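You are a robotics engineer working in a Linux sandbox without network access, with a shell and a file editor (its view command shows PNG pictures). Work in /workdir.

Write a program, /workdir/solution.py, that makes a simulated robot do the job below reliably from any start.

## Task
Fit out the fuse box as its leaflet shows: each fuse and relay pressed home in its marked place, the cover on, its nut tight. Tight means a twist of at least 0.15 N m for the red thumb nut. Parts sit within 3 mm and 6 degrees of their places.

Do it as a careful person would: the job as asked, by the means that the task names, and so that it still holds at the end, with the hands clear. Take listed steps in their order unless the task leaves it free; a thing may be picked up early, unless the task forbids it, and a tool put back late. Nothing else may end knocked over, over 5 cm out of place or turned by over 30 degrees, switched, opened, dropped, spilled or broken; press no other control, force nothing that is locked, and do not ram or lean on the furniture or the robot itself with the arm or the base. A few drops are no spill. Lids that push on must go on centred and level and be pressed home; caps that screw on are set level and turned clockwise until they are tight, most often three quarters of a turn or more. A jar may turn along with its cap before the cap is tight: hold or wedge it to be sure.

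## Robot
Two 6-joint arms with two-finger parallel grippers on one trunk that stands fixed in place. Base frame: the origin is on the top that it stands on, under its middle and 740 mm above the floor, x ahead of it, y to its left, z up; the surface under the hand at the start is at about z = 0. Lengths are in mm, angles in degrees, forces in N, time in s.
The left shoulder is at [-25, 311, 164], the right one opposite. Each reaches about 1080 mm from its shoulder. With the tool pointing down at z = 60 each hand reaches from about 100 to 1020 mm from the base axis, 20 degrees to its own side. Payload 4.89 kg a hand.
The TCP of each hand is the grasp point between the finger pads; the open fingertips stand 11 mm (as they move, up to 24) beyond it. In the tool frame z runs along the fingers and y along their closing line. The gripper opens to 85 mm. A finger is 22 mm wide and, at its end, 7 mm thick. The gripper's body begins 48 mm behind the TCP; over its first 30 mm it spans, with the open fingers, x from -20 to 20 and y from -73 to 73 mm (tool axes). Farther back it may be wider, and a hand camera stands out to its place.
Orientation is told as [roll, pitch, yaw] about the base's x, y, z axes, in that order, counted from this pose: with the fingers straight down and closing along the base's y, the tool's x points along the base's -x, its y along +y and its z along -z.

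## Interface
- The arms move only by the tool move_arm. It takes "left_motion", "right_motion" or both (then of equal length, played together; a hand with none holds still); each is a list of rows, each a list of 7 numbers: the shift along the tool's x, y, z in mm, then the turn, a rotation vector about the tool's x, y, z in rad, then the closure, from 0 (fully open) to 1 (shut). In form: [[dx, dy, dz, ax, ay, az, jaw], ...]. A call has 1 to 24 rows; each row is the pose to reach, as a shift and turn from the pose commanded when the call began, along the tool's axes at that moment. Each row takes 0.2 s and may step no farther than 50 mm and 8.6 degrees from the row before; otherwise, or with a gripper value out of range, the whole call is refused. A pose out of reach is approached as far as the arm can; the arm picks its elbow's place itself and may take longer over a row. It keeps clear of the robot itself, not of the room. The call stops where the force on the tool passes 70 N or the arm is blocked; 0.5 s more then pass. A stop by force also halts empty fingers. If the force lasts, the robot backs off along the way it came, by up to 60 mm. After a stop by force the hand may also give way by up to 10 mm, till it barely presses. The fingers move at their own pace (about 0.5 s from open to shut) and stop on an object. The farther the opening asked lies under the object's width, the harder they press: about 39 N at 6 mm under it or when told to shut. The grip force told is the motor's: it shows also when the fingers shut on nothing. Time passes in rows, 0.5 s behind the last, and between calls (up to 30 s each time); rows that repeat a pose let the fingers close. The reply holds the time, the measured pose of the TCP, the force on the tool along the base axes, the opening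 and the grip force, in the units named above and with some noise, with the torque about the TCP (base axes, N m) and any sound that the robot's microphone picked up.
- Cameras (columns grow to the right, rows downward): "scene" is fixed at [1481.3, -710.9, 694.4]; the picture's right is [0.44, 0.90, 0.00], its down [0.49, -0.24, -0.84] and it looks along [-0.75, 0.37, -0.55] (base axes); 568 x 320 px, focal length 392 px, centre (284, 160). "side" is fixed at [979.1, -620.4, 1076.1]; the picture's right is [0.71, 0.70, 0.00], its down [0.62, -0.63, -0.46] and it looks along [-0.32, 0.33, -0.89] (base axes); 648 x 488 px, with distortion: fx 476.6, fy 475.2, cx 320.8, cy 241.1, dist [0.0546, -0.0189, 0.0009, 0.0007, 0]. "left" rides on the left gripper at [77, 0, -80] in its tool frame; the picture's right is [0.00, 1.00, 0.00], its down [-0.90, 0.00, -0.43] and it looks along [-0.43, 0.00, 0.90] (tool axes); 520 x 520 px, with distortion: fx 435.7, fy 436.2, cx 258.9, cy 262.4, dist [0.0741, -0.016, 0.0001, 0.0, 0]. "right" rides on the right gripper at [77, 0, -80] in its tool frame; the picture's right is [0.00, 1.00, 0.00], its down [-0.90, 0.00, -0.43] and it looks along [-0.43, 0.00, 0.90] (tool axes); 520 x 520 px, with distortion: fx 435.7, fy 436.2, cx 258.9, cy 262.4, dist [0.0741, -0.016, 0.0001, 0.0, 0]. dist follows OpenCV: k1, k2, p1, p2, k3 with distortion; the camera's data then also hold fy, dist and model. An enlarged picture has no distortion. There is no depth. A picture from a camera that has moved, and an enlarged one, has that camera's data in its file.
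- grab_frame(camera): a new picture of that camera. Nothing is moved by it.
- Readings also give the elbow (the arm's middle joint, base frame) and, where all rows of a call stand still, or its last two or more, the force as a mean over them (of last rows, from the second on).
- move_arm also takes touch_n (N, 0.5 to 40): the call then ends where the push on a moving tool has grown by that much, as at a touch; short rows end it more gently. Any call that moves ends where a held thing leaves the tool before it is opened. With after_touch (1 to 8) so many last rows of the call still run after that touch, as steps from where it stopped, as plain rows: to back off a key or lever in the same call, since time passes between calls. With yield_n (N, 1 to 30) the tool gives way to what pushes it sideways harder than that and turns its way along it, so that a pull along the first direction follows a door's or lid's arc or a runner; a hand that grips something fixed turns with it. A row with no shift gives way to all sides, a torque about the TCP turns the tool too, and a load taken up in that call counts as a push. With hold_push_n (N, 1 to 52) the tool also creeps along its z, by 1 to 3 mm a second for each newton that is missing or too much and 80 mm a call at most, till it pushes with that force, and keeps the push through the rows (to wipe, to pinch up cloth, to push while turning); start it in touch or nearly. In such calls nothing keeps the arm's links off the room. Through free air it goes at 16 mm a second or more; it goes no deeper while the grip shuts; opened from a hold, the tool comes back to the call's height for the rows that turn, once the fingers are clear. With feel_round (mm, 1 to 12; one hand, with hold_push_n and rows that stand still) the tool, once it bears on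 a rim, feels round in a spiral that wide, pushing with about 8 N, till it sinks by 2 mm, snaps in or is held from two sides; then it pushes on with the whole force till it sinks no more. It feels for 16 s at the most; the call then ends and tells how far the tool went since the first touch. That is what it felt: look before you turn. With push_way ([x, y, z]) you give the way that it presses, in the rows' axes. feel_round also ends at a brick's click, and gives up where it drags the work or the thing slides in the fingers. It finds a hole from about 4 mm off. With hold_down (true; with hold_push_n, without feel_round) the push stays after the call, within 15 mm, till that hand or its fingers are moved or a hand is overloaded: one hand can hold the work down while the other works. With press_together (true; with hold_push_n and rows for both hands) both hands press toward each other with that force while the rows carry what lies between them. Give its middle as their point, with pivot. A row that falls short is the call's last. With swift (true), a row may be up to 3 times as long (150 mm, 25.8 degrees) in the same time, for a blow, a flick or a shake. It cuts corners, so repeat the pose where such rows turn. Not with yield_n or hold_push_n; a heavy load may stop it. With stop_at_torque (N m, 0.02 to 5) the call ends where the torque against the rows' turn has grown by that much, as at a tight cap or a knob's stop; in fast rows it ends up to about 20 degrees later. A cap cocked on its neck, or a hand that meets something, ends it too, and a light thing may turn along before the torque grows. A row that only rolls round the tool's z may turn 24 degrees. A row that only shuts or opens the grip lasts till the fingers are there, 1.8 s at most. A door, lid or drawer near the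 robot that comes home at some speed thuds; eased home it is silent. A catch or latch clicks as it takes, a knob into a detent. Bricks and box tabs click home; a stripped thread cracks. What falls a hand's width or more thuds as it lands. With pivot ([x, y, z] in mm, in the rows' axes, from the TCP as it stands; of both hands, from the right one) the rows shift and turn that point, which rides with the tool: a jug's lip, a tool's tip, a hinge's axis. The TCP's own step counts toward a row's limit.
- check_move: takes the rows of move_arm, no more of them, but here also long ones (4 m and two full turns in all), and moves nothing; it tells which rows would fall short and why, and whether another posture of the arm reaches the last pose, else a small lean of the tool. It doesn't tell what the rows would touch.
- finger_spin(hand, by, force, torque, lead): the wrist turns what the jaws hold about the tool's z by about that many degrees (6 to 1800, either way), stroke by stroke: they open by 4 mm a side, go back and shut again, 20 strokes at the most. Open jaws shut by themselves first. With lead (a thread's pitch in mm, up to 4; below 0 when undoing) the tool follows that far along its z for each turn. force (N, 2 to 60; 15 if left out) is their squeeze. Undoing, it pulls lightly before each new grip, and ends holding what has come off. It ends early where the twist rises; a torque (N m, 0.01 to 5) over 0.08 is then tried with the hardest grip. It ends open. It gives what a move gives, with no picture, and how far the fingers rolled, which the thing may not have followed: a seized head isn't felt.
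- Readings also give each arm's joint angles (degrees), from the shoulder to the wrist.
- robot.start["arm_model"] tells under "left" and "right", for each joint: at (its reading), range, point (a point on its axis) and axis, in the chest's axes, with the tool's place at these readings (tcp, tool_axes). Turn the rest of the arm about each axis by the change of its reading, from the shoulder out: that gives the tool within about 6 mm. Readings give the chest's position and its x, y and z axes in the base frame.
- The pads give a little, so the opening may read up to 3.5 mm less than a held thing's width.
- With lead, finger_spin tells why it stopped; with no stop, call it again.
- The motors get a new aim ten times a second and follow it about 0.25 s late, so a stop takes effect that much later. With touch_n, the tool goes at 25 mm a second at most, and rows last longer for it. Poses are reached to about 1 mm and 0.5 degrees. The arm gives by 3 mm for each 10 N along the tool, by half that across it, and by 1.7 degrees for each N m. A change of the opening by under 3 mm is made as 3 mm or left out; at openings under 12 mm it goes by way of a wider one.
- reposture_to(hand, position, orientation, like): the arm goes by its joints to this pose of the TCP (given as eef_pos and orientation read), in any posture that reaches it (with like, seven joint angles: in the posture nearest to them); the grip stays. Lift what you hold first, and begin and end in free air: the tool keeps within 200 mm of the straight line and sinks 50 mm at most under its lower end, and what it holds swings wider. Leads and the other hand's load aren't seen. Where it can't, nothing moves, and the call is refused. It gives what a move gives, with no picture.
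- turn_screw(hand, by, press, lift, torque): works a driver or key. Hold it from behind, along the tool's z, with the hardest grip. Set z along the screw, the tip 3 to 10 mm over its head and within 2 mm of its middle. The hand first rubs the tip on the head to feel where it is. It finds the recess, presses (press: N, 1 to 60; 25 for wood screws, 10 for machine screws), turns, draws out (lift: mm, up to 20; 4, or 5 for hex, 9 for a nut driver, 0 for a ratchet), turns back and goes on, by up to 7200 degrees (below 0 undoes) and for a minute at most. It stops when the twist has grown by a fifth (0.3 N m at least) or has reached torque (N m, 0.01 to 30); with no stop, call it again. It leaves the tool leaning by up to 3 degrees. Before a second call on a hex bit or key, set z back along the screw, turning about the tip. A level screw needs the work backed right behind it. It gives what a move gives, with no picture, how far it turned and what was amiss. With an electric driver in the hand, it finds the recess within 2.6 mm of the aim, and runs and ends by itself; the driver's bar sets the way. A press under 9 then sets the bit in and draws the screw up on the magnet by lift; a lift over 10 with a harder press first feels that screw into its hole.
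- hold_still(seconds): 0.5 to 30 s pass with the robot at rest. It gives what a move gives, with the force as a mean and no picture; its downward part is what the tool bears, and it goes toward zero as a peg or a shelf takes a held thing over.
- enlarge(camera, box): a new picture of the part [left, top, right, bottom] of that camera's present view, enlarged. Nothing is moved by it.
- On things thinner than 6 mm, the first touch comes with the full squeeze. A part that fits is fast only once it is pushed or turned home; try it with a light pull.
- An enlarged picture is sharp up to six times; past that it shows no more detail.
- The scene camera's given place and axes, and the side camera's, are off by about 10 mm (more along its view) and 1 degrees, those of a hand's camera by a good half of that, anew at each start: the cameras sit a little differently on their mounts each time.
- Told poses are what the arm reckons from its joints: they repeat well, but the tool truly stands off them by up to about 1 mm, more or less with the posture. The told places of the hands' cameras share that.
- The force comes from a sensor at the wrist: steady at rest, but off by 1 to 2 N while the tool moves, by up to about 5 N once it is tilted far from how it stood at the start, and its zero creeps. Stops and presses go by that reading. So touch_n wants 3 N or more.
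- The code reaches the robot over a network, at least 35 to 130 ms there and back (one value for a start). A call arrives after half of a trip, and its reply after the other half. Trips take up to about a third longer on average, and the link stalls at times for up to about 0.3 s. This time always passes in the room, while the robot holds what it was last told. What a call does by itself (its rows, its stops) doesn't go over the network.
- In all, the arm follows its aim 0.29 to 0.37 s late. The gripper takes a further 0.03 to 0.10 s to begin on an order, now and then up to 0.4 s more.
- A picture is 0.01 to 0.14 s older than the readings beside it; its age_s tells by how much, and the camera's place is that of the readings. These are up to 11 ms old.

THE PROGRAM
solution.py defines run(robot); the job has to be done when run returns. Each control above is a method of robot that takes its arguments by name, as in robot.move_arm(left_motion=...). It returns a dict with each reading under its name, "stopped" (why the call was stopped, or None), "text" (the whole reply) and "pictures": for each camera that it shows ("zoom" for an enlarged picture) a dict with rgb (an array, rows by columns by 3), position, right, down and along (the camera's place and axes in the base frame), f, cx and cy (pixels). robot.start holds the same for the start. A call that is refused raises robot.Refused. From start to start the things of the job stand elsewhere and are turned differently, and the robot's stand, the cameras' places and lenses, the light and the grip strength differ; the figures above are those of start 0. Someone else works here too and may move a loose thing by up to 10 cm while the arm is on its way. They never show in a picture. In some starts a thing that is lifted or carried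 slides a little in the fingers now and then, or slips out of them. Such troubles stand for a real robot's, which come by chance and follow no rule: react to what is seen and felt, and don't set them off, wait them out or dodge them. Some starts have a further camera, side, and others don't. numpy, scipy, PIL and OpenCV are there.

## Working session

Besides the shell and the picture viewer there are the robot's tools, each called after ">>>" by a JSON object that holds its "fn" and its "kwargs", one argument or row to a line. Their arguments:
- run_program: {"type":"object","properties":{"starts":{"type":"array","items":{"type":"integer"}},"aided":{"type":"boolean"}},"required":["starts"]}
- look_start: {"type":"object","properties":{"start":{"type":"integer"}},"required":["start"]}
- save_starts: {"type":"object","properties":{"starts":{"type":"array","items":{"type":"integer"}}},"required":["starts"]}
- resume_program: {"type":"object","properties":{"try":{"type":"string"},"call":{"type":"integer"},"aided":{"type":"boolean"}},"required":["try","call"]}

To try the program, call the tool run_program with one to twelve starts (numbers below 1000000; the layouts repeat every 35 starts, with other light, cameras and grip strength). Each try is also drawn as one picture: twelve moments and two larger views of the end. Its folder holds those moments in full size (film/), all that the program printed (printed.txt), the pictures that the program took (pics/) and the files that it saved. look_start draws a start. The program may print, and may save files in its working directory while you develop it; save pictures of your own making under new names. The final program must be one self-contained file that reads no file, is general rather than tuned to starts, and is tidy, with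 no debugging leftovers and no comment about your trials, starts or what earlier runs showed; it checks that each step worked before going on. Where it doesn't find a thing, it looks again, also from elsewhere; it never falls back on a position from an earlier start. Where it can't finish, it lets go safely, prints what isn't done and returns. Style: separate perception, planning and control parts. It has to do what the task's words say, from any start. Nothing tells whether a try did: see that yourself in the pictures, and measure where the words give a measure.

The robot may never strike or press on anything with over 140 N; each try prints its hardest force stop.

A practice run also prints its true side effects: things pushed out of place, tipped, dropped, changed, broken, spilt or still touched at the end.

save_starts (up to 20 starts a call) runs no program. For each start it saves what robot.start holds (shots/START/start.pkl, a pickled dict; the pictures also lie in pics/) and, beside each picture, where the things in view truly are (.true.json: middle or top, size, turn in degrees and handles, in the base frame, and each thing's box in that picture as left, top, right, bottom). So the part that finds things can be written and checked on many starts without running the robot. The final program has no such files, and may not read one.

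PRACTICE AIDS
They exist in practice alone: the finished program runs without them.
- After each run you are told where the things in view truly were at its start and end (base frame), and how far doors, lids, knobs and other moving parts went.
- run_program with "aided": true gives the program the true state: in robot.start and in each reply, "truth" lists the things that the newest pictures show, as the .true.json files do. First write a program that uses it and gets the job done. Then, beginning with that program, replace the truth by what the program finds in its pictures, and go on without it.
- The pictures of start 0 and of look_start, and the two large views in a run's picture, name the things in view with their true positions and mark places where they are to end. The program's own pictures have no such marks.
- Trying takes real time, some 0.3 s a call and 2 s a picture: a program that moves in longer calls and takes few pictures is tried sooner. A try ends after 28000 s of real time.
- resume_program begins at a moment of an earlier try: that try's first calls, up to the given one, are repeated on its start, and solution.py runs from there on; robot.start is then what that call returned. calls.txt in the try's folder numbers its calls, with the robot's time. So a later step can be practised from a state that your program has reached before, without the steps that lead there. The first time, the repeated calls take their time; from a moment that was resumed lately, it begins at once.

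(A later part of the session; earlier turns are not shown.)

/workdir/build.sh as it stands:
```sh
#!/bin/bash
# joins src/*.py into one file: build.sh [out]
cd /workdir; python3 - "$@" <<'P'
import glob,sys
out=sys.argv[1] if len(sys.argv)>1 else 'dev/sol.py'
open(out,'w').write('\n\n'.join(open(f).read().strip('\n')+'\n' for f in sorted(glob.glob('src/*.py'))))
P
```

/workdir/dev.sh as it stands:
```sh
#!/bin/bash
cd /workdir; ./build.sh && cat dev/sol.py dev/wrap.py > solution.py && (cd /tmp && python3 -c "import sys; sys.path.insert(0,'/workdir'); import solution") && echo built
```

```bash
cd /workdir && cat src/i_control.py src/j_handling.py
```

```text
# ======================================================================
# Control: moving the right hand
# ======================================================================

ROWS_A_CALL = 22
LEFT_PARKING = (390, 240, 440)
GIVE = 0.3                        # mm by which the arm yields to each newton


class Setback(Exception):
    """A step didn't go as planned; the job goes on from a fresh look."""


class Slip(Setback):
    """The part that was held is gone."""


class Arm:
    """The right arm, its gripper and its camera."""

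    def __init__(self, robot):
        self.robot, self.reply, self.camera = robot, robot.start, Camera()
        self.aim = self.tool          # the pose last commanded
        self.opening = FULL_GAP       # the opening last commanded
        self.hold = None              # how a part is held, if one is
        self.heard = ""               # sounds since the last listen()

    @property
    def tool(self):
        return tool_pose(self.reply["right_eef_pos"], self.reply["right_orientation"])

    @property
    def gap(self):
        return self.reply["right_finger_gap"]

    @property
    def load(self):
        return self.hold.load() if self.hold else []

    def height_over(self, target):
        return self.tool[2, 3] - target[2, 3]

    def call(self, control, **arguments):
        try:
            self.reply = control(**arguments)
        except self.robot.Refused as refusal:
            raise Setback(f"a move was refused: {refusal}")
        self.heard += str(self.reply.get("heard") or "")
        return self.reply["stopped"] or ""

    def listen(self):
        heard, self.heard = self.heard, ""
        return heard

    def follow(self, tools, **options):
        """Moves through the poses, a row each; gives the reason if it was stopped."""
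        for first in range(0, len(tools), ROWS_A_CALL):
            batch = np.array(tools[first:first + ROWS_A_CALL])
            steps = inv(self.aim) @ batch
            closure = np.full(len(steps), np.clip(1 - self.opening / FULL_GAP, 0, 1))
            rows = np.c_[steps[:, :3, 3], Rotation.from_matrix(steps[:, :3, :3]).as_rotvec(), closure]
            stopped = self.call(self.robot.move_arm, right_motion=rows.tolist(), **options)
            self.aim = self.tool if stopped or "hold_push_n" in options else batch[-1]
            if self.hold and (abs(self.gap - self.hold.width) > 4 or "left the tool" in stopped):
                self.hold = None
                raise Slip("it slipped out of the fingers")
            if stopped:
                return stopped
        return ""

    def travel(self, legs):
        """Follows the legs of a route through free air, pausing at each corner; tells whether the hand got there."""
        stopped = self.follow([tool for leg in legs for tool in (*leg[1:], leg[-1])])
        if stopped:
            raise Setback(f"the arm was stopped on its way: {stopped}")
        miss, twist = difference(self.aim, self.tool)
        if miss > 1.8 or twist > 1.0:
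            self.aim = self.tool
        return miss < 10 and twist < 4

    def shift(self, vector, step=ROW_SHIFT, **options):
        """A straight move from the pose last commanded."""
        shares = spread(0, 1, step / max(norm(vector), 1e-3))[1:, None]
        return self.follow([*(pose(shares * vector) @ self.aim), pose(vector) @ self.aim], **options)

    def rise_to(self, height):
        """Goes straight up, gently at first, unless the hand is that high already."""
        rise = height - self.aim[2, 3]
        if rise > 1:
            heights = np.r_[spread(0, min(rise, 20), 10), spread(min(rise, 20), rise, 20)][1:]
            self.travel([pose(np.r_[0, heights][:, None] * Z) @ self.aim])

    def settle(self, target, tolerance=0.4):
        """Brings the TCP exactly to a pose close by. Short hops free the joints, which stick a little."""
        if not self.travel([glide(self.aim, target)]):
            raise Setback("the place is out of reach")
        for number in range(4):
            error = (self.tool - target)[:3, 3]
            if norm(error * (1, 1, 0.5)) < tolerance:
                break
            if number:
                self.aim = pose(0.7 * error) @ self.aim
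            self.follow([pose((2, 2, 3)) @ target, target, target])

    def lower(self, depth, careful=np.inf, touch=4.0):
        """Goes down by `depth`, slowly over the last part, until something is touched; tells whether it was."""
        brisk = max(depth - careful, 0)
        drops = np.r_[spread(0, brisk, 5.0)[1:], spread(brisk, depth, 1.5)[1:], depth]
        return bool(self.follow(pose(-drops[:, None] * Z) @ self.aim, touch_n=touch))

    def press(self, force, path=None, **options):
        """Presses straight down with a steady force, at rest or along a path, and then eases off."""
        self.follow([self.aim] * 8 if path is None else path, hold_push_n=force, push_way=(-self.aim[2, :3]).tolist(), **options)
        push = self.reply["right_wrist_force"][2]
        if push > 6:
            self.shift(GIVE * (push - 3) * Z, step=3)
            self.aim = self.tool

    def grip(self, opening):
        self.opening = opening
        self.follow([self.aim] * 2)

    def let_go(self):
        self.hold = None
        self.grip(min(self.gap + PLAY, FULL_GAP))

    def spin(self, angle, torque):
        """Turns a nut stroke by stroke, following its thread; gives how far the fingers rolled and why they stopped."""
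        self.hold = None
        stopped = self.call(self.robot.finger_spin, hand="right", by=angle, force=20, torque=torque,
                            lead=float(np.copysign(THREAD_PITCH, angle)))
        self.aim, self.opening = self.tool, self.gap
        return np.copysign(self.reply.get("fingers rolled", 0), angle), stopped

    def picture(self):
        return View(self.robot.grab_frame(camera="right")["pictures"]["right"], self.tool, self.gap, self.camera, self.load)

    def park_left_hand(self):
        """Lifts the left hand and takes it aside, out of the right arm's way."""
        start = tool_pose(self.reply["left_eef_pos"], self.reply["left_orientation"])
        corners = np.array([start[:3, 3], (*start[:2, 3], LEFT_PARKING[2]), LEFT_PARKING])
        places = np.concatenate([np.linspace(a, b, int(norm(b - a) / 40) + 2)[1:] for a, b in zip(corners, corners[1:])])
        self.call(self.robot.move_arm, left_motion=np.c_[apply(inv(start), places), np.zeros((len(places), 4))].tolist())
# ======================================================================
# Control: handling the parts, guided by touch
# ======================================================================
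# A target is the tool's pose with the part in its place. A part may have sagged
# in the fingers, so heights are judged with that much allowance.

SAG = 6.0
NUT_TORQUE = 0.25                 # N m; the task asks for 0.15 at least
NUT_TURNS = 6.0                   # from the thread's start down to the cover


def approach(arm, target, height, tolerance=0.4):
    """Comes down to that height over the target, feeling the way, and lines up with it."""
    drop = arm.aim[2, 3] - target[2, 3] - height
    if drop > 1:
        arm.travel([glide(arm.aim, raised(target, height + drop))])
        if arm.lower(drop, careful=0, touch=6.0):
            raise Setback("something is in the way")
    arm.settle(raised(target, height), tolerance)


def touch_down(arm, target, height, tolerance=0.4):
    """Comes down on the target from that height until the hand or the part bears; gives the height at which it does."""
    approach(arm, target, height, tolerance)
    if not arm.lower(height + 5):
        raise Setback("there is nothing under it")
    return arm.height_over(target)


def close_on(arm, hold, frame):
    """Goes down round the part and shuts the fingers on it."""
    grasp = frame @ hold.tool
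    arm.settle(raised(grasp, PICK_HOVER / 2), 0.7)
    touched = arm.lower(PICK_HOVER / 2, careful=10)
    if arm.height_over(grasp) > 3:
        raise Setback("the fingers met something on the way down")
    if touched:
        arm.shift(1.2 * Z)
    arm.grip(0)
    if abs(arm.gap - hold.width) > 3.5:
        arm.grip(hold.width + PLAY)
        raise Setback("the fingers didn't close on it")
    arm.hold = hold._replace(tool=hold.tool @ pose((inv(grasp) @ arm.tool)[:3, 3] * (1, 0, 1)))


def lift_off(arm):
    if arm.shift(15 * Z, step=5, touch_n=12):
        arm.let_go()
        raise Slip("it is stuck")


def slide_over(arm, target, shift):
    """Draws a part over the table under the shut fingertips."""
    touch_down(arm, target, 15, 1.0)
    path = [arm.aim] * 3 + [pose(share * shift) @ arm.aim for share in spread(0, 1, 4 / norm(shift))]
    arm.press(5, path + path[-1:])


def set_down(arm, target):
    touch_down(arm, target, SAG + 3, 0.8)
    arm.shift(0.8 * Z)


def stand_up(arm, target, along, sagging):
    """Sets a fuse's blades into a slot that runs `along`, feeling for it mostly the way in which the fuse may have sagged."""
    across = np.cross(Z, along) * np.copysign(1, np.cross(Z, along) @ sagging)
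    for offset in (0 * Z, 1.5 * across, -1.5 * across, 3 * sagging, 4.5 * sagging, 2 * along, -2 * along, 6 * sagging, -3 * across):
        if touch_down(arm, pose(-offset * (1, 1, 0)) @ target, BLADE_LENGTH + SAG, 0.5) < SAG + 1.5:
            arm.shift(0.8 * Z)
            return
    raise Setback("its blades didn't find the stand's slot")


def plug_in(arm, target):
    """Pushes a fuse or a relay into its slots; tells whether it snapped home."""
    arm.listen()
    first = touch_down(arm, target, BLADE_LENGTH + SAG + 2)
    arm.press(26, feel_round=4)
    last = arm.height_over(target)
    if "snap" in arm.listen() and last < SAG + 1:
        return True
    if last > max(first - 5, 3):
        raise Setback("its blades didn't find their slots")
    return False


def press_home(arm, target):
    """Presses on the head of a fuse or a relay that stands in its slots."""
    touch_down(arm, target, BLADE_LENGTH + 3, 0.8)
    arm.press(35)
    if abs(arm.height_over(target)) > 2.5:
        raise Setback("it doesn't go home")


def close_cover(arm, target):
    """Lets the cover down over the stud and round the deck, and presses it home."""
    def bears_high():
        return arm.height_over(target) > SAG + 4

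    touch_down(arm, target, STUD_TOP - COVER_TOP + SAG + 4)
    if bears_high():
        arm.press(12, feel_round=4)
    if not bears_high():
        arm.press(20)
    if bears_high():
        raise Setback("it didn't go down over the block")


def start_nut(arm, target):
    """Sets the nut over the stud's end, gives it its first turn and leaves the open fingers round it."""
    thread_start = NUT_TURNS * THREAD_PITCH
    first = touch_down(arm, target, thread_start + SAG + 9)
    arm.press(6, feel_round=3)
    if arm.height_over(target) > max(first - 3, thread_start + 2):
        raise Setback("it didn't go over the stud")
    arm.spin(120, NUT_TORQUE)
    arm.lower(max(arm.height_over(target) - thread_start + 1, 0))
```

```bash
cd /workdir && cat src/k_scout.py src/l_job.py
```

```text
# ======================================================================
# Control: looking about
# ======================================================================

WORK_AREA = ((200, -650), (1250, 100))
LOOKOUT_HEIGHT = 330.0
LOOKOUTS = [((560, -400, 330), (0, 25, 0)), ((740, -400, 310), (0, 15, 0)), ((850, -400, 290), (0, 0, 0)),
            ((830, -280, 310), (0, 0, -30)), ((720, -270, 320), (0, 12, 0)), ((560, -270, 330), (0, 20, 20)),
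            ((560, -330, 340), (0, -15, 90)), ((740, -330, 330), (0, 0, 90)), ((860, -330, 320), (0, -10, 70))]


class Scout:
    """Takes the hand camera to where it can see things, and keeps the bench up to date."""

    def __init__(self, arm, bench):
        self.arm, self.bench = arm, bench
        self.disputed = set()         # things that the last look didn't show where expected

    def go(self, target):
        """Takes the hand to a pose by a free route; tells whether it got there."""
        arm = self.arm
        legs = Room(self.bench.solids()).route(arm.aim, target, max(arm.gap, arm.opening), arm.load)
        return legs is not None and arm.travel(legs)

    def overview(self, number=0):
        """Pictures of the whole work area from high up; each round is taken from somewhat different places."""
        views = []
        for place, angles in LOOKOUTS:
            lookout = within_reach(tool_pose(place, np.add(angles, (0, 0, (0, 35, -35)[number % 3]))))
            if self.arm.travel([glide(self.arm.aim, lookout)]) if self.bench.outline is None else self.go(lookout):
                views.append(self.arm.picture())
        return views

    def look_at(self, point, distance, count=2):
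        """Pictures of a point from different sides."""
        arm, views = self.arm, []
        tools, eyes, costs = look_poses(Room(self.bench.solids()), point, distance, max(arm.gap, arm.opening), arm.load)
        while len(views) < count and np.isfinite(costs).any():
            best = np.argmin(costs + wrist_travel(arm.aim, tools) / 100)
            costs[best] = np.inf
            if self.go(tools[best]):
                views.append(arm.picture())
                costs += 3 * ramp(angle_between(unit(eyes - point), unit(eyes[best] - point)), 40, 10)
        return views

    def survey(self):
        """Finds the fixtures, the obstacles and the parts."""
        arm, bench, views = self.arm, self.bench, []
        arm.rise_to(LOOKOUT_HEIGHT)
        for number in range(3):
            views += self.overview(number)
            block = find_block(views, arm.camera)
            stand = None if block is None else find_stand(views)
            if stand is not None:
                break
        else:
            raise Setback("the fuse block or the stand is nowhere to be seen")
        bench.fixtures = {"block": block, "stand": stand}
        table = TableMap(views, WORK_AREA)
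        bench.outline = table.outline()
        bench.scenery = [solid for frame in table.easels(bench.solids()[1:], SHOULDER) for solid in EASEL.at(frame)]
        bench.places = {name: sighting.frame for name, sighting in find_parts(PARTS, views, bench, WORK_AREA).items()}
        bench.scenery += table.clutter(bench.solids()[1:])

    # ---- the block and the stand

    def locate(self, fixture):
        """Finds a fixture afresh, first from nearby, then from high up; gives the pictures."""
        bench, views = self.bench, []
        for number in range(4):
            last = bench.fixtures[fixture]
            views += self.overview(number - 1) if number else self.look_at(last[:3, 3] + 30 * Z, 320)
            frame = refind_stand(views, last) if fixture == "stand" else refind_block(views, last, bench.seated)
            if frame is not None:
                bench.fixtures[fixture] = frame
                bench.doubted.discard(fixture)
                return views
        raise Setback(f"the {fixture} is nowhere to be seen")

    def check(self, fixture):
        """Looks whether a fixture's slots are where expected, as far as they can be seen from where the hand is."""
        bench = self.bench
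        frame, pattern = bench.fixtures[fixture], STAND_SLOTS if fixture == "stand" else free_slots(bench.seated)
        if len(pattern.points) < 4:
            return True
        view = self.arm.picture()
        due = slots_in_sight(view, pattern, frame, bench.solids())
        match = match_pattern(view, pattern, frame)
        count = len(match.points) if match and drift(match, frame) < 3.5 else 0
        if count >= 6:
            bench.fixtures[fixture] = locate_pattern([match])
        return self.accept(fixture, due < 4 or count >= due / 2)

    def review(self, parts):
        """Looks the block over; a part that isn't plainly home counts as merely standing in its place."""
        bench = self.bench
        views = self.locate("block")
        for part in [part for part in parts if part in bench.seated]:
            seat = bench.fixtures["block"] @ part.seat
            if not is_home(part, seat, views, bench.solids(part)[1:]):
                bench.seated.remove(part)
                bench.places[part.name] = seat

    def accept(self, name, seen):
        """A thing that isn't seen has to be searched for; once the search has borne it out, a poor look doesn't count."""
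        accepted = seen or name in self.disputed
        self.disputed = self.disputed - {name} if accepted else self.disputed | {name}
        return accepted

    # ---- the loose parts

    def confirm(self, part):
        """Looks at the part from where the hand is and brings its pose up to date; tells whether it is still there."""
        expected = self.bench.places[part.name]
        sighting = refit_part(part, expected, self.arm.picture(), self.bench.solids(part)[1:])
        distance, angle = difference(expected @ part.shape.body.frame, sighting.frame @ part.shape.body.frame)
        seen = sighting.rating > least_rating(part) and distance < 6 and angle < 15
        if seen:
            self.bench.places[part.name] = sighting.frame
        return self.accept(part.name, seen)

    def search(self, part, near=None):
        """Looks for a part, first round the place where it last was, then all over the table; tells whether it was found."""
        views = []
        if near is not None:
            if self.inspect(part, near):
                return True
            views += self.look_at(self.ground_under(near), 380)
            if self.follow_up(part, views, (near[:2] - 170, near[:2] + 170)):
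                return True
        for number in range(3):
            views += self.overview(number)
            if self.follow_up(part, views, WORK_AREA):
                return True
        return False

    def follow_up(self, part, views, region):
        """Takes a close look at each thing in the pictures that could be the part."""
        stand = refind_stand(views, self.bench.fixtures["stand"])
        if stand is not None and difference(stand, self.bench.fixtures["stand"])[0] > 4:
            self.bench.fixtures["stand"] = stand
        return any(self.inspect(part, part.shape.middle_at(sighting.frame))
                   for sighting in sightings_of(part, views, self.bench, region)[:3] if sighting.rating > least_rating(part) - 0.2)

    def inspect(self, part, point):
        """Looks closely for the part round a point."""
        views = self.look_at(self.ground_under(point), 300 if part is LID else 230)
        missing = [other for other in PARTS if other not in self.bench.seated and other.name not in self.bench.places]
        sighting = find_parts(missing, views, self.bench, (point[:2] - 60, point[:2] + 60)).get(part.name) if views else None
        if sighting:
            self.bench.places[part.name] = sighting.frame
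        return sighting is not None

    def ground_under(self, point):
        return np.array([*point[:2], min(Solids(self.bench.solids()).height(point[None])[0], STUD_TOP)])
# ======================================================================
# The job
# ======================================================================

STEPS_A_PART = 40
RANKS = (SEAT, UPRIGHT, FLAT)


class Errand:
    """Brings one part home, in as many steps as it takes."""

    def __init__(self, part, scout):
        self.part, self.scout, self.arm, self.bench = part, scout, scout.arm, scout.bench
        self.last_seen = None         # the point round which to look once the part has been lost sight of
        self.picked_at = None         # the tool's pose when it last took the part up
        self.clear_height = 0.0       # from which the hand last came down
        self.missed_grasps, self.missed_goals = [], []
        self.turned = 0.0             # how far the nut has been run down
        self.trouble = "it is nowhere to be seen"

    @property
    def place(self):
        return self.bench.places.get(self.part.name)

    def run(self):
        for _ in range(STEPS_A_PART):
            if not self.attempt(self.step) or self.part in self.bench.seated:
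                break
        if self.arm.hold:
            self.attempt(self.put_back)
        self.attempt(self.back_off)

    def attempt(self, action):
        """Runs one action; tells whether it is worth going on. After a setback the part is looked for anew."""
        try:
            return action() is not False
        except Setback as setback:
            self.trouble = str(setback)
            self.lose_sight(self.arm.tool[:3, 3] if isinstance(setback, Slip) else None)
            return True

    def lose_sight(self, point=None):
        if self.place is not None:
            self.last_seen = self.part.shape.middle_at(self.bench.places.pop(self.part.name))
        if point is not None:
            self.last_seen = point

    def back_off(self):
        """Frees the fingers of anything that they shouldn't hold, and takes the hand back up."""
        arm = self.arm
        if not arm.hold and arm.opening == 0 and arm.gap > 1:
            arm.let_go()
        height, self.clear_height = self.clear_height, 0.0
        arm.rise_to(height)

    def step(self):
        """Does what is next; gives False if the part can't be found."""
        arm, bench, part = self.arm, self.bench, self.part
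        self.back_off()
        if bench.doubted and not (arm.hold and part is LID):
            self.scout.locate(min(bench.doubted))
        elif arm.hold:
            self.deliver()
        elif self.place is None:
            return self.scout.search(part, self.last_seen)
        elif not self.is_in_seat():
            self.fetch()
        elif part is THUMB_NUT:
            self.take(Planner(bench, part).choose_grasp(arm.aim, [SEAT], self.missed_grasps))
            arm.press(4)
            self.tighten()
        else:
            self.press_in()

    def is_in_seat(self):
        """Whether the part stands in its own place on the block, where it only needs driving home."""
        offset = inv(self.bench.fixtures["block"] @ self.part.seat) @ self.place
        return self.part is not LID and norm(offset[:2, 3]) < 3.5 and offset[2, 3] < 8.5 and offset[2, 2] > 0.97

    def hover(self, tool):
        if not self.scout.go(tool):
            raise Setback("the hand can't get there")
        self.clear_height = tool[2, 3]

    def note_home(self):
        self.bench.places.pop(self.part.name, None)
        self.bench.seated.append(self.part)

    # ---- taking the part up

    def fetch(self):
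        planner = Planner(self.bench, self.part)
        hold = planner.choose_grasp(self.arm.aim, RANKS, self.missed_grasps)
        slide = planner.choose_slide() if hold is None or len(self.missed_grasps) % 3 == 2 else None
        if slide:
            self.missed_grasps.append(slide[0])
            return self.slide(*slide)
        self.take(hold)
        self.picked_at, self.missed_goals, self.turned = self.arm.tool, [], 0.0
        self.lose_sight()
        lift_off(self.arm)
        self.missed_grasps = []

    def take(self, hold):
        """Goes over the part, has a last look at it and grips it."""
        if hold is None:
            raise Setback("there is no room to grip it")
        self.missed_grasps.append(self.place @ hold.tool)
        self.arm.opening = hold.width + PLAY
        self.hover(raised(self.place @ hold.tool, PICK_HOVER))
        if not self.scout.confirm(self.part):
            self.missed_grasps.pop()
            raise Setback("it isn't where it was")
        if not Planner(self.bench, self.part).can_grasp(hold):
            raise Setback("there is no room to grip it")
        close_on(self.arm, hold, self.place)

    def slide(self, tool, shift):
        """Slides a part that can't be gripped where it is into the open."""
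        before = self.part.shape.middle_at(self.place)
        self.arm.opening = 0
        self.hover(raised(tool, PICK_HOVER))
        if not self.scout.confirm(self.part):
            raise Setback("it isn't where it was")
        slide_over(self.arm, pose(self.part.shape.middle_at(self.place) - before) @ tool, shift)
        self.lose_sight(before + shift)

    # ---- putting it down

    def deliver(self):
        """Takes the part to the best goal that hasn't failed too often."""
        arm, bench, part = self.arm, self.bench, self.part
        planner, tries = Planner(bench, part), 1 if part is LID else 2
        goal = planner.choose_goal(arm.aim, arm.hold, [rank for rank in RANKS if self.missed_goals.count(rank) < tries])
        if goal is None:
            return self.put_back()
        self.hover(planner.hover_over(goal, arm.hold))
        bench.doubted.add(goal.fixture)           # until the part is down
        if self.scout.check(goal.fixture):
            self.missed_goals.append(goal.rank)
            place = bench.fixtures[goal.fixture] @ goal.place
            self.seat(place) if goal.rank == SEAT else self.park(place, goal)
            bench.doubted.discard(goal.fixture)

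    def park(self, place, goal):
        """Leaves the part on the stand, to be taken again in a better way."""
        arm = self.arm
        if goal.in_slot:
            sagging = -place[:3, :3] @ (self.picked_at @ inv(arm.hold.tool))[2, :3]
            stand_up(arm, place @ arm.hold.tool, place[:3, 1], sagging)
        else:
            set_down(arm, place @ arm.hold.tool)
        arm.let_go()
        self.bench.places[self.part.name] = place

    def put_back(self):
        """Lets the part down where it was taken from, whichever way it sits in the fingers by now."""
        arm = self.arm
        self.scout.go(raised(self.picked_at, PICK_HOVER))
        self.clear_height = arm.tool[2, 3]
        arm.lower(arm.tool[2, 3], careful=0)
        arm.let_go()
        self.lose_sight(arm.tool[:3, 3])

    # ---- driving it home

    def seat(self, place):
        arm, part = self.arm, self.part
        target = place @ arm.hold.tool
        if part is THUMB_NUT:
            start_nut(arm, target)
            self.bench.places[part.name] = raised(place, NUT_TURNS * THREAD_PITCH)
            return self.tighten()
        if part is LID:
            close_cover(arm, target)
        elif not self.plug(target):
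            arm.let_go()
            self.bench.places[part.name] = place
            return
        arm.let_go()
        self.note_home()

    def plug(self, target):
        """A relay looks the same after a quarter turn but its blades don't, so one that won't go in is next tried that way."""
        arm = self.arm
        try:
            return plug_in(arm, target)
        except Setback:
            if arm.hold and self.part.kind == "relay":
                arm.hold = arm.hold._replace(tool=flat_pose(0, 0, 90) @ arm.hold.tool)
            raise

    def press_in(self):
        tool = Planner(self.bench, self.part).pressing_pose(self.bench.fixtures["block"] @ self.part.seat, 0 * Z)
        if tool is None:
            raise Setback("there is no room to press it")
        self.arm.opening = 0
        self.hover(raised(tool, PICK_HOVER))
        press_home(self.arm, tool)
        self.note_home()

    def tighten(self):
        """Runs the nut down until it is tight. One that binds before it can have reached the cover is backed off."""
        arm, start, stopped = self.arm, self.turned, ""
        while not stopped and self.turned - start < 360 * (NUT_TURNS + 2):
            rolled, stopped = arm.spin(720, NUT_TORQUE)
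            self.turned += max(rolled, 6)
        if "twist" not in stopped:
            raise Setback(stopped or "it doesn't bite")
        if self.turned < 360 * (NUT_TURNS - 2):
            self.turned += arm.spin(-self.turned - 120, 2 * NUT_TORQUE)[0]
            arm.let_go()
            raise Setback("it binds on the thread")
        self.note_home()


class Job:
    """The leaflet's steps, in their order."""

    def __init__(self, robot):
        self.arm, self.bench = Arm(robot), Bench()
        self.scout = Scout(self.arm, self.bench)
        self.troubles = {}            # what last stood in the way, by the part's name

    def run(self):
        try:
            self.arm.park_left_hand()
            self.scout.survey()
            self.assemble()
            self.withdraw()
        except Setback as setback:
            print(f"The job was broken off: {setback}.")
        for part in PARTS:
            if part not in self.bench.seated:
                print(f"Not done: the {part.name} ({self.troubles.get(part.name, 'its turn never came')}).")

    def assemble(self):
        plugs = FUSES + RELAYS
        self.fit(plugs)
        self.scout.review(plugs)
        if self.fit(plugs) and (self.fit([LID]) or self.fit([LID])):
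            self.bench.doubted.add("block")
            self.fit([THUMB_NUT, THUMB_NUT])

    def fit(self, parts):
        """Brings home those of the parts that aren't; tells whether all are."""
        for part in parts:
            if part not in self.bench.seated:
                errand = Errand(part, self.scout)
                errand.run()
                self.troubles[part.name] = errand.trouble
        return all(part in self.bench.seated for part in parts)

    def withdraw(self):
        if not self.scout.go(tool_pose((650, -420, LOOKOUT_HEIGHT), (0, 0, 0))):
            self.arm.rise_to(LOOKOUT_HEIGHT)


def run(robot):
    Job(robot).run()
```

```bash
cd /workdir && cat dev/wrap.py dev/lb.py dev/r3.py dev/ed.py; ls runs | tail -30; cat survey.txt | head -30
```

```text
# ---------------- dev wrapper: logs calls, pictures and truth
import pickle, time, traceback, sys
np.set_printoptions(suppress=True,precision=1,linewidth=250)
LOG=[]; TR={}; OUT=open('trace.txt','w'); JOB=[None]; CUR=[None]; SUM=[]
TN={p.name:{'fuse':'large '+p.name,'relay':p.name,'cover':'clear fuse cover','nut':'red thumb nut'}[p.kind] for p in PARTS}
def say(*a): print(*a,file=OUT,flush=True)
def terr(part,F):
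    t=TR.get(TN[part.name])
    if not t: return ''
    c=apply(F,np.array([[0,0,{'fuse':5,'relay':7.5,'nut':7.5,'cover':33.5}[part.kind]]]))[0]
    yaw=np.degrees(np.arctan2(-F[1,2],-F[0,2])) if t['tilt']>30 else yaw_of(F); m=360 if t['tilt']>30 else 180
    return f"err {c-t['centre']} yaw {(yaw-t['yaw']+m/2)%m-m/2:.1f} tilt {angle_between(F[:3,2],Z):.1f}/{t['tilt']}"
class Spy:
    def __init__(s,r): s.r=r; s.start=r.start; s.Refused=r.Refused; s.n=0; s.inhand=None; s.note(r.start)
    def note(s,rep):
        hold=JOB[0] and JOB[0].arm.hold
        if not hold: s.inhand=None
        for t in rep.get('truth') or []:
            o=TR.get(t['name'])
            if hold and t['name']==TN[hold.part.name]:
                if 'right_eef_pos' not in rep: TR[t['name']]=t; continue
                c=apply(inv(tool_pose(rep['right_eef_pos'],rep['right_orientation'])),np.array([t['centre']],float))[0]
                if s.inhand is not None and norm(c-s.inhand)>2.8: say('      SLID #%d'%s.n,s.inhand,'->',c,'at',rep['right_eef_pos'],'t',rep['t'])
                if s.inhand is None or norm(c-s.inhand)>2.8: s.inhand=c
            elif o and 'vent' not in t['name'] and (norm(np.subtract(o['centre'],t['centre']))>2.5 or abs((o['yaw']-t['yaw']+180)%360-180)>(2 if t['name']!=TN.get(CUR[0]) else 10) and 'relay' not in t['name'] and 'nut' not in t['name']): say('      TRUTH #%d'%s.n,t['name'],o['centre'],o['yaw'],'->',t['centre'],t['yaw'],t['tilt'],'tcp',rep.get('right_eef_pos'),'t',rep.get('t'))
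            TR[t['name']]=t
    def __getattr__(s,k):
        def f(**kw):
            rep=getattr(s.r,k)(**kw); s.n+=1; s.note(rep)
            if k in ('grab_frame','enlarge'):
                a=JOB[0].arm; LOG.append(dict(n=s.n,pic=list(rep['pictures'].values())[0],tool=a.tool,gap=a.gap,load=[tuple(o) for o in a.load],truth=rep.get('truth'))); say('    #%d picture %d'%(s.n,len(LOG)-1))
            elif set(kw)-{'right_motion','touch_n'} or rep['stopped'] or rep.get('heard'):
                say('    #%d'%s.n,k[:6],{a:b for a,b in kw.items() if a not in('right_motion','left_motion','push_way','hand')},rep['right_eef_pos'],rep['right_orientation'],'F',rep['right_wrist_force'],'gap',rep['right_finger_gap'],(rep['stopped'] or '').split('hand): ')[-1][:(9 if 'changed by' in (rep['stopped'] or '') else 40)],*[b for a,b in rep.items() if a in('heard','the right tool went since the first touch','fingers rolled','stops so far')])
            return rep
        return f
def hook(owner,name,after=None,before=None):
    g=owner[name] if isinstance(owner,dict) else getattr(owner,name)
    def f(*a,**k):
        if before: before(*a,**k)
        t=time.process_time(); r=g(*a,**k)
        if after: after(r,time.process_time()-t,*a,**k)
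        return r
    if isinstance(owner,dict): owner[name]=f
    else: setattr(owner,name,f)
G=globals(); PN={p.name:p for p in PARTS}
def state():
    j=JOB[0]; b=j.bench; h=j.arm.hold; return dict(fixtures=dict(b.fixtures),scenery=[tuple(o) for o in b.scenery],outline=b.outline,places=dict(b.places),seated=[p.name for p in b.seated],error=j.arm.camera.error.copy(),white=j.arm.camera.white.copy(),hold=h and (h.part.name,h.tool,h.width),aim=j.arm.aim,n=j.arm.robot.n)
EV=[]
def ev(kind,**k): EV.append(dict(kind=kind,pic=len(LOG)-1,state=state(),truth=dict(TR),**k))
hook(G,'find_parts',lambda r,t,parts,views,bench,region:(ev('find',parts=[p.name for p in parts],nviews=len(views),region=region,result={n:tuple(s) for n,s in r.items()}),[say('  found',n,'%.2f'%s.rating,PN[n].shape.middle_at(s.frame),terr(PN[n],s.frame)) for n,s in r.items()],say('  find e%d %.0fs missing'%(len(EV)-1,t),[p.name for p in parts if p.name not in r])))
hook(G,'refit_part',lambda r,t,part,frame,view,others:(ev('refit',part=part.name,frame=frame,result=r.frame,rating=r.rating),say('  refit e%d %.2f moved %.1f/%.1f'%(len(EV)-1,r.rating,*difference(frame@part.shape.body.frame,r.frame@part.shape.body.frame)),terr(part,r.frame))))
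def fx(name):
    F=JOB[0].bench.fixtures[name]; T=TR.get('fuse '+name); return '%s %s %.2f %s'%(name,F[:2,3],yaw_of(F),T and (T['centre'][:2],T['yaw']))
hook(G,'slots_in_sight',lambda r,t,view,pattern,frame,solids:(lambda m:say('  slots due',r,'seen',m and (len(m.points),round(float(drift(m,frame)),1))))(match_pattern(view,pattern,frame)))
hook(Scout,'check',lambda r,t,s,n:(ev('check',fixture=n),say('  check e%d'%(len(EV)-1),r,fx(n)),r or SUM.append('check-'+n)))
hook(Scout,'locate',lambda r,t,s,n:(ev('locate',fixture=n,nviews=len(r)),say('  locate e%d %.0fs'%(len(EV)-1,t),len(r),fx(n))))
hook(G,'is_home',lambda r,t,part,seat,views,others:(say('  home',part.name,r,'%.2f'%Fit(part.shape,views,others).refine(seat,sliding(.5,1),1.2,.8).rating),r or SUM.append('review-'+part.name)))
hook(Scout,'follow_up',None,lambda s,part,views,region:(ev('follow',part=part.name,nviews=len(views),region=region),say('  follow_up e%d'%(len(EV)-1),len(views))))
hook(Scout,'survey',lambda r,t,s:(ev('survey'),say('survey %.0fs cam'%t,s.arm.camera.error,fx('block'),fx('stand'),'scenery',[(o.frame[:2,3].round(),round(float(yaw_of(o.frame))),o.half[:2].round()) for o in s.bench.scenery if o.frame[2,3] in(.5,30)],[(k,v['centre'][:2],v['yaw']) for k,v in TR.items() if 'leaflet' in k])))
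hook(Errand,'run',lambda r,t,e:say('  => %s %.0fs'%(e.part in e.bench.seated,t),TR.get(TN[e.part.name],{}).get('centre')),lambda e:(CUR.__setitem__(0,e.part.name),say('==',e.part.name)))
hook(Planner,'choose_grasp',lambda r,t,s,*a:(ev('grasp',part=s.part.name),say(' grasp e%d'%(len(EV)-1),r and ('lean %.0f'%angle_between((s.bench.places[s.part.name]@r.tool)[:3,2],-Z),r.tool[:3,3],round(float(r.width),1)),'%.1fs'%t)))
hook(Planner,'choose_slide',lambda r,t,s:(say(' slide',r and r[1],'%.1fs'%t),SUM.append('slide')))
hook(Planner,'choose_goal',lambda r,t,s,*a:(ev('goal',part=s.part.name),say(' goal e%d'%(len(EV)-1),r and (r.rank,r.place[:3,3]),'%.1fs'%t)))
hook(G,'touch_down',lambda r,t,arm,target,*a:say('  touch at %+.1f'%r,(arm.tool-target)[:2,3]))
hook(G,'plug_in',lambda r,t,arm,target:(say('  plugged',r,(arm.tool-target)[:3,3]),r or SUM.append('nosnap')))
for _n in ('close_cover','press_home','start_nut'): hook(G,_n,lambda r,t,arm,target,_n=_n:say('  '+_n,(arm.tool-target)[:3,3]))
hook(Errand,'put_back',None,lambda e:(say('  PUT BACK'),SUM.append('putback')))
def _init(s,msg): Exception.__init__(s,msg); say('  !! SETBACK',msg); SUM.append((CUR[0] or '')[:3]+':'+msg.replace('it ','')[:18])
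Setback.__init__=_init
def run(robot):
    spy=Spy(robot); JOB[0]=Job(spy)
    try: JOB[0].run()
    except Exception: say(traceback.format_exc()); print(traceback.format_exc()[-600:])
    say('calls',spy.n,'pictures',len(LOG),'cpu %.0f'%time.process_time()); say('SUM',SUM); print(' | '.join(SUM)[:300])
    pickle.dump(dict(log=LOG,events=EV),open('log.pkl','wb'))
import sys,pickle,os,time
os.environ['OMP_NUM_THREADS']='1';os.environ['OPENBLAS_NUM_THREADS']='1'
os.system('cd /workdir; ./build.sh')
exec(open('/workdir/dev/sol.py').read())
np.set_printoptions(suppress=True,precision=2,linewidth=200)
PN={p.name:p for p in PARTS}
TN={p.name:{'fuse':'large '+p.name,'relay':p.name,'cover':'clear fuse cover','nut':'red thumb nut'}[p.kind] for p in PARTS}
def load(run):
    import glob
    d=pickle.load(open(glob.glob('/workdir/runs/%s*/log.pkl'%run)[0],'rb')); return d['log'],d['events']
def camera_of(ev):
    c=Camera(); c.error=ev['state']['error']; c.white=ev['state']['white']; return c
def bench_of(ev):
    s=ev['state']; b=Bench(); b.fixtures=dict(s['fixtures']); b.scenery=[Solid(*o) for o in s['scenery']]; b.outline=s['outline']; b.places=dict(s['places']); b.seated=[PN[n] for n in s['seated']]; return b
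def view_of(log,i,cam): return View(log[i]["pic"],log[i]["tool"],log[i]["gap"],cam,[Solid(*o) for o in log[i].get("load",[])])
def draw(view,items,point=None,size=70,out=520,base=None):
    img=view.rgb if base is None else base
    if point is None: o=np.zeros(2); k=out/view.size[0]
    else:
        c=view.project(point[None])[0]; h=size/2*view.scale(point); o=c-h; k=out/(2*h)
    M=np.array([[k,0,-o[0]*k],[0,k,-o[1]*k]]); im=cv2.warpAffine(img,M,(out,out),flags=cv2.INTER_CUBIC)
    for solids,col in items:
        for s in solids:
            if s.round:
                a=np.linspace(0,2*np.pi,40)
                for z in(-1,1):
                    P=apply(s.frame,np.c_[np.cos(a),np.sin(a),0*a+z]*s.half); p=(view.project(P)-o)*k
                    cv2.polylines(im,[np.int32(p*16)],False,col,1,cv2.LINE_AA,4)
                continue
            C=lattice(*[(-1,1)]*3); p=(view.project(apply(s.frame,C*s.half))-o)*k
            for i in range(8):
                for j in range(i):
                    if abs(C[i]-C[j]).sum()==2: cv2.line(im,tuple(np.int32(np.clip(p[i],-3000,3000)*16).tolist()),tuple(np.int32(np.clip(p[j],-3000,3000)*16).tolist()),col,1,cv2.LINE_AA,4)
    return im
def save(ims,cols=3,name='/workdir/v/t.png'):
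    ims=list(ims); 
    while len(ims)%cols: ims.append(np.zeros_like(ims[0]))
    cv2.imwrite(name,np.vstack([np.hstack(ims[i:i+cols]) for i in range(0,len(ims),cols)])[...,::-1])
def grey(a): return np.uint8(np.clip(a,0,1)*255)[...,None].repeat(3,2)
def views_from_pics(run,cam,gap=85.3):
    import glob,json
    from PIL import Image
    V=[]
    for f in sorted(glob.glob('/workdir/runs/%s/pics/*_right.png'%run)):
        if '/000_' in f: continue
        p=json.load(open(f[:-4]+'.json')); p['rgb']=np.array(Image.open(f).convert('RGB'))
        C=pose(p['position'],np.array([p['right'],p['down'],p['along']]).T)
        M=pose(CAMERA_PLACE,np.array([Y,np.cross(Y,unit(CAMERA_AXIS)),unit(CAMERA_AXIS)]).T*[1,-1,1])
        if np.linalg.det(M[:3,:3])<0: M[:3,1]*=-1
        V.append(View(p,C@inv(M),gap,cam))
    return V
def surveys(pattern='0'):
    import glob
    for d in sorted(glob.glob('/workdir/runs/%s*'%pattern)):
        name=d.split('/')[-1]; cam=Camera()
        if name.startswith('008'):
            if not os.path.exists(d+'/log.pkl'): continue
            L=pickle.load(open(d+'/log.pkl','rb')); V=[View(l['pic'],pose(l['p'],l['R']),l['gap'],cam) for l in L['log'][:8]]
            T={x['name']:x for x in (L['truth'] if isinstance(L['truth'],list) else L['truth'].values())}
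        elif name=='020_start2': V=views_from_pics(name,cam)[:9]; T={}
        elif name>='020' and os.path.exists(d+'/log.pkl'):
            log,E=load(name); V=[view_of(log,i,cam) for i in range(9)]; T=E[0]['truth']
        else: continue
        yield name,V,cam,T
exec(open('/workdir/dev/lb.py').read())
ims=[]
for name,V,cam,T in surveys('020_start[01]'):
    b=find_block(V,cam); s=find_stand(V)
    B=Bench(); B.fixtures=dict(block=b,stand=s); M=TableMap(V,WORK_AREA); B.outline=M.outline()
    B.scenery=[o for f in M.easels(B.solids()[1:],SHOULDER) for o in EASEL.at(f)]
    p=PN['black relay']; c=np.array(T['black relay']['centre']); print(name,c)
    print(likely_spots(p,V,Solids(B.solids()[1:]),WORK_AREA,8))
    print([(round(x.rating,2),p.shape.middle_at(x.frame).round()) for x in sightings_of(p,V,B,WORK_AREA)])
    x=fit_part(p,V,c+12*Z,B.solids()[1:]); print('at truth',x and (x.rating,p.shape.middle_at(x.frame)))
    for v in best_views(V,c+12*Z,4,Solids(B.solids()[1:])):
        ims+=[draw(v,[(p.shape.at(x.frame),(255,0,0))] if x else [],c,150,300),draw(v,[],c,150,300,grey(likeness(v,'dark')))]
    while len(ims)%8: ims.append(ims[0]*0)
save(ims,4)
def sub(f,*pairs):
    f='/workdir/'+f; s=open(f).read()
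    for a,b in zip(pairs[::2],pairs[1::2]):
        assert s.count(a)==1,(f,a,s.count(a)); s=s.replace(a,b)
    open(f,'w').write(s)
def cut(f,start,end,new):
    f='/workdir/'+f; s=open(f).read(); a=s.index(start); b=s.index(end,a) if end else len(s)
    open(f,'w').write(s[:a]+new+s[b:])
007_start0
008_start35
008_start36
008_start37
008_start38
008_start39
008_start40
008_start41
008_start42
008_start43
008_start44
008_start45
008_start46
009_start0
010_start0
011_start0
012_start0
013_start0
014_start0
015_start0
016_start0
016_start1
017_start0
017_start1
018_start0
018_start43
019_start0
020_start0
020_start1
020_start2
== 0 ['scene', 'right', 'left', 'side'] [388.4, -7.2, 347.9] [418.4, -439.7, 266.0] [0.0, 0.1, 0.0] [0.1, -0.0, 163.9]
    fuse block [856.0, -236.0, 47.0] [250.0, 150.0, 93.0] 4.0 0
    clear fuse cover [1066.0, -268.0, 34.0] [184.0, 96.0, 67.0] 83.0 0
    large yellow fuse [503.0, -317.0, 4.0] [10.0, 29.0, 34.0] -162.0 88
    large green fuse [686.0, -455.0, 4.0] [10.0, 29.0, 34.0] -6.0 88
    large orange fuse [807.0, -448.0, 4.0] [10.0, 29.0, 34.0] 119.0 88
    large red fuse [562.0, -429.0, 4.0] [10.0, 29.0, 34.0] 11.0 88
    large blue fuse [486.0, -423.0, 4.0] [10.0, 29.0, 34.0] 154.0 88
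    large white fuse [874.0, -419.0, 4.0] [10.0, 29.0, 34.0] 102.0 88
    black relay [564.0, -216.0, 14.0] [28.0, 28.0, 37.0] -90.0 90
    grey relay [736.0, -441.0, 14.0] [28.0, 28.0, 37.0] 80.0 90
    red thumb nut [1000.0, -430.0, 8.0] [28.0, 28.0, 15.0] 145.0 0
    model water can [325.0, -403.0, 25.0] [21.0, 21.0, 34.0] -90.0 0
    mushroom vent [325.0, -351.0, 20.0] [20.0, 20.0, 23.0] -90.0 0
    model chimney [325.0, -299.0, 30.0] [14.0, 14.0, 44.0] -90.0 0
    bow board [255.0, -403.0, 32.0] [8.0, 52.0, 49.0] -90.0 0
    model boat leaflet [519.0, 30.0, 133.0] [420.0, 193.0, 265.0] -90.0 0
== 1 ['scene', 'right', 'left', 'side'] [474.7, 5.6, 286.0] [549.0, -492.6, 319.9] [0.0, 0.0, 0.0] [0.0, -0.1, 164.1]
    fuse block [857.0, -221.0, 47.0] [250.0, 150.0, 93.0] 1.0 0
    clear fuse cover [941.0, -386.0, 34.0] [184.0, 96.0, 67.0] -168.0 0
    large yellow fuse [538.0, -219.0, 4.0] [10.0, 29.0, 34.0] -95.0 88
    large green fuse [635.0, -491.0, 4.0] [10.0, 29.0, 34.0] -58.0 88
    large orange fuse [776.0, -439.0, 4.0] [10.0, 29.0, 34.0] 25.0 88
    large red fuse [552.0, -365.0, 4.0] [10.0, 29.0, 34.0] -101.0 88
    large blue fuse [786.0, -385.0, 4.0] [10.0, 29.0, 34.0] -65.0 88
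    large white fuse [502.0, -292.0, 4.0] [10.0, 29.0, 34.0] 96.0 88
    black relay [620.0, -270.0, 26.0] [28.0, 28.0, 37.0] 0.0 0
    grey relay [541.0, -439.0, 14.0] [28.0, 28.0, 37.0] -90.0 90
    red thumb nut [1081.0, -410.0, 8.0] [28.0, 28.0, 15.0] -142.0 0
    model boat leaflet [519.0, 30.0, 133.0] [420.0, 193.0, 265.0] -90.0 0
```

```bash
cd /workdir && ./dev.sh
```

```text
built
```

>>> {"fn": "run_program", "kwargs": {
  "starts": [2,3,4],
  "aided": true
}}

```text
start 2: the program ran to its end; ended at 684 s after 343 calls; force stops 0; side effects: none; picture: runs/021_start2/film.png
truly, at the start (base frame, mm): fuse block middle [856.0, -226.0, 47.0], turned -4.0 degrees; clear fuse cover middle [1077.0, -277.0, 34.0], turned 86.0 degrees; large yellow fuse middle [743.0, -350.0, 4.0], turned -159.0 degrees; large green fuse middle [546.0, -361.0, 4.0], turned 39.0 degrees; large orange fuse middle [811.0, -334.0, 4.0], turned 99.0 degrees; large red fuse middle [567.0, -423.0, 4.0], turned -83.0 degrees; large blue fuse middle [735.0, -445.0, 4.0], turned 72.0 degrees; large white fuse middle [505.0, -284.0, 4.0], turned 88.0 degrees; black relay middle [799.0, -406.0, 14.0], turned -177.0 degrees; grey relay middle [883.0, -382.0, 14.0], turned 68.0 degrees; red thumb nut middle [871.0, -454.0, 8.0], turned 152.0 degrees; model boat leaflet middle [519.0, 30.0, 133.0], turned -90.0 degrees; model water can middle [325.0, -403.0, 25.0], turned -90.0 degrees; mushroom vent middle [325.0, -351.0, 20.0], turned -90.0 degrees; model chimney middle [325.0, -299.0, 30.0], turned -90.0 degrees; cabin roof middle [372.0, 30.0, 21.0], turned -90.0 degrees
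truly, at the end (base frame, mm): fuse block middle [855.0, -227.0, 47.0], turned -4.0 degrees; clear fuse cover middle [856.0, -226.0, 48.0], turned 177.0 degrees; large yellow fuse middle [786.0, -247.0, 39.0], turned -4.0 degrees; large green fuse middle [813.0, -248.0, 39.0], turned -4.0 degrees; large orange fuse middle [840.0, -250.0, 39.0], turned 176.0 degrees; large red fuse middle [867.0, -251.0, 39.0], turned -4.0 degrees; large blue fuse middle [894.0, -253.0, 39.0], turned -4.0 degrees; large white fuse middle [921.0, -255.0, 39.0], turned -4.0 degrees; black relay middle [817.0, -202.0, 42.0], turned -4.0 degrees; grey relay middle [897.0, -207.0, 42.0], turned -4.0 degrees; red thumb nut middle [871.0, -454.0, 8.0], turned 152.0 degrees; fuse box leaflet middle [870.0, -31.0, 133.0], turned 0.0 degrees; fuse stand middle [648.0, -315.0, 9.0], turned 0.0 degrees; model boat leaflet middle [519.0, 30.0, 133.0], turned -90.0 degrees; red cabin middle [340.0, 330.0, 21.0], turned -90.0 degrees; diesel filter leaflet middle [890.0, 181.0, 133.0], turned 180.0 degrees
es, 400)
  File "solution.py", line 90, in piecewise
    return np.concatenate([function(items[at:at + size]) for at in range(0, max(len(items), 1), size)])
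                           ~~~~~~~~^^^^^^^^^^^^^^^^^^^^^
  File "solution.py", line 547, in <lambda>
    return piecewise(lambda piece: self.rate(piece, reach), frames, 400)
                                   ~~~~~~~~~^^^^^^^^^^^^^^
  File "solution.py", line 549, in rate
    body, second, rough, outside, edges = sums[0::2] / (sums[1::2] + 3)
                                          ~~~~^^^^^^
TypeError: 'int' object is not subscriptable

slide | review-black relay

start 3: the program ran to its end; ended at 733 s after 355 calls; force stops 0; side effects: none; picture: runs/021_start3/film.png
truly, at the start (base frame, mm): fuse block middle [860.0, -235.0, 47.0], turned 0.0 degrees; clear fuse cover middle [1085.0, -257.0, 34.0], turned 88.0 degrees; large yellow fuse middle [693.0, -456.0, 4.0], turned 8.0 degrees; large green fuse middle [702.0, -157.0, 4.0], turned -180.0 degrees; large orange fuse middle [577.0, -471.0, 4.0], turned -7.0 degrees; large red fuse middle [898.0, -394.0, 4.0], turned -81.0 degrees; large blue fuse middle [774.0, -342.0, 4.0], turned 74.0 degrees; large white fuse middle [832.0, -368.0, 4.0], turned 62.0 degrees; black relay middle [547.0, -392.0, 14.0], turned -121.0 degrees; grey relay middle [767.0, -420.0, 14.0], turned 166.0 degrees; red thumb nut middle [967.0, -359.0, 8.0], turned -5.0 degrees; model boat leaflet middle [519.0, 30.0, 133.0], turned -90.0 degrees; cabin roof middle [372.0, 30.0, 21.0], turned -90.0 degrees; model water can middle [325.0, -403.0, 25.0], turned -90.0 degrees; roof rest middle [372.0, 30.0, 6.0], turned -90.0 degrees; mushroom vent middle [325.0, -351.0, 20.0], turned -90.0 degrees
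truly, at the end (base frame, mm): fuse block middle [860.0, -235.0, 47.0], turned 0.0 degrees; clear fuse cover middle [861.0, -235.0, 48.0], turned 180.0 degrees; large yellow fuse middle [793.0, -259.0, 39.0], turned 0.0 degrees; large green fuse middle [820.0, -259.0, 39.0], turned 0.0 degrees; large orange fuse middle [847.0, -259.0, 39.0], turned 180.0 degrees; large red fuse middle [874.0, -259.0, 39.0], turned 180.0 degrees; large blue fuse middle [901.0, -259.0, 39.0], turned 0.0 degrees; large white fuse middle [928.0, -259.0, 39.0], turned 0.0 degrees; black relay middle [820.0, -213.0, 42.0], turned 0.0 degrees; grey relay middle [900.0, -213.0, 42.0], turned 0.0 degrees; red thumb nut middle [967.0, -359.0, 8.0], turned -5.0 degrees; fuse box leaflet middle [870.0, -31.0, 133.0], turned 0.0 degrees; fuse stand middle [649.0, -315.0, 9.0], turned 0.0 degrees; model boat leaflet middle [519.0, 30.0, 133.0], turned -90.0 degrees; diesel filter leaflet middle [890.0, 181.0, 133.0], turned 180.0 degrees
es, 400)
  File "solution.py", line 90, in piecewise
    return np.concatenate([function(items[at:at + size]) for at in range(0, max(len(items), 1), size)])
                           ~~~~~~~~^^^^^^^^^^^^^^^^^^^^^
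  File "solution.py", line 547, in <lambda>
    return piecewise(lambda piece: self.rate(piece, reach), frames, 400)
                                   ~~~~~~~~~^^^^^^^^^^^^^^
  File "solution.py", line 549, in rate
    body, second, rough, outside, edges = sums[0::2] / (sums[1::2] + 3)
                                          ~~~~^^^^^^
TypeError: 'int' object is not subscriptable

slide | ora:isn't where was | red:isn't where was

start 4: the program ran to its end; ended at 764 s after 396 calls; force stops 0; side effects: none; picture: runs/021_start4/film.png
truly, at the start (base frame, mm): fuse block middle [860.0, -235.0, 47.0], turned 0.0 degrees; clear fuse cover middle [1087.0, -286.0, 34.0], turned 88.0 degrees; large yellow fuse middle [891.0, -376.0, 4.0], turned -67.0 degrees; large green fuse middle [794.0, -463.0, 4.0], turned 80.0 degrees; large orange fuse middle [563.0, -465.0, 4.0], turned 72.0 degrees; large red fuse middle [734.0, -414.0, 4.0], turned -179.0 degrees; large blue fuse middle [772.0, -336.0, 4.0], turned 63.0 degrees; large white fuse middle [969.0, -434.0, 4.0], turned -122.0 degrees; black relay middle [543.0, -355.0, 14.0], turned 125.0 degrees; grey relay middle [841.0, -444.0, 14.0], turned 90.0 degrees; red thumb nut middle [916.0, -428.0, 8.0], turned 90.0 degrees; model boat leaflet middle [519.0, 30.0, 133.0], turned -90.0 degrees; model water can middle [325.0, -403.0, 25.0], turned -90.0 degrees; model chimney middle [325.0, -299.0, 30.0], turned -90.0 degrees; bow board middle [255.0, -403.0, 32.0], turned -90.0 degrees; model headlamp middle [255.0, -351.0, 25.0], turned -90.0 degrees
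truly, at the end (base frame, mm): fuse block middle [860.0, -235.0, 47.0], turned 0.0 degrees; clear fuse cover middle [861.0, -235.0, 48.0], turned -180.0 degrees; large yellow fuse middle [793.0, -259.0, 39.0], turned 0.0 degrees; large green fuse middle [820.0, -259.0, 39.0], turned 0.0 degrees; large orange fuse middle [847.0, -259.0, 39.0], turned 180.0 degrees; large red fuse middle [874.0, -259.0, 39.0], turned 180.0 degrees; large blue fuse middle [901.0, -259.0, 39.0], turned 0.0 degrees; large white fuse middle [928.0, -259.0, 39.0], turned 0.0 degrees; black relay middle [820.0, -213.0, 42.0], turned 0.0 degrees; grey relay middle [900.0, -213.0, 42.0], turned 0.0 degrees; red thumb nut middle [916.0, -428.0, 8.0], turned 90.0 degrees; fuse box leaflet middle [869.0, -38.0, 133.0], turned 1.0 degrees; fuse stand middle [650.0, -316.0, 9.0], turned 0.0 degrees; model boat leaflet middle [519.0, 30.0, 133.0], turned -90.0 degrees; diesel filter leaflet middle [890.0, 181.0, 133.0], turned 180.0 degrees
es, 400)
  File "solution.py", line 90, in piecewise
    return np.concatenate([function(items[at:at + size]) for at in range(0, max(len(items), 1), size)])
                           ~~~~~~~~^^^^^^^^^^^^^^^^^^^^^
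  File "solution.py", line 547, in <lambda>
    return piecewise(lambda piece: self.rate(piece, reach), frames, 400)
                                   ~~~~~~~~~^^^^^^^^^^^^^^
  File "solution.py", line 549, in rate
    body, second, rough, outside, edges = sums[0::2] / (sums[1::2] + 3)
                                          ~~~~^^^^^^
TypeError: 'int' object is not subscriptable

review-black relay
```

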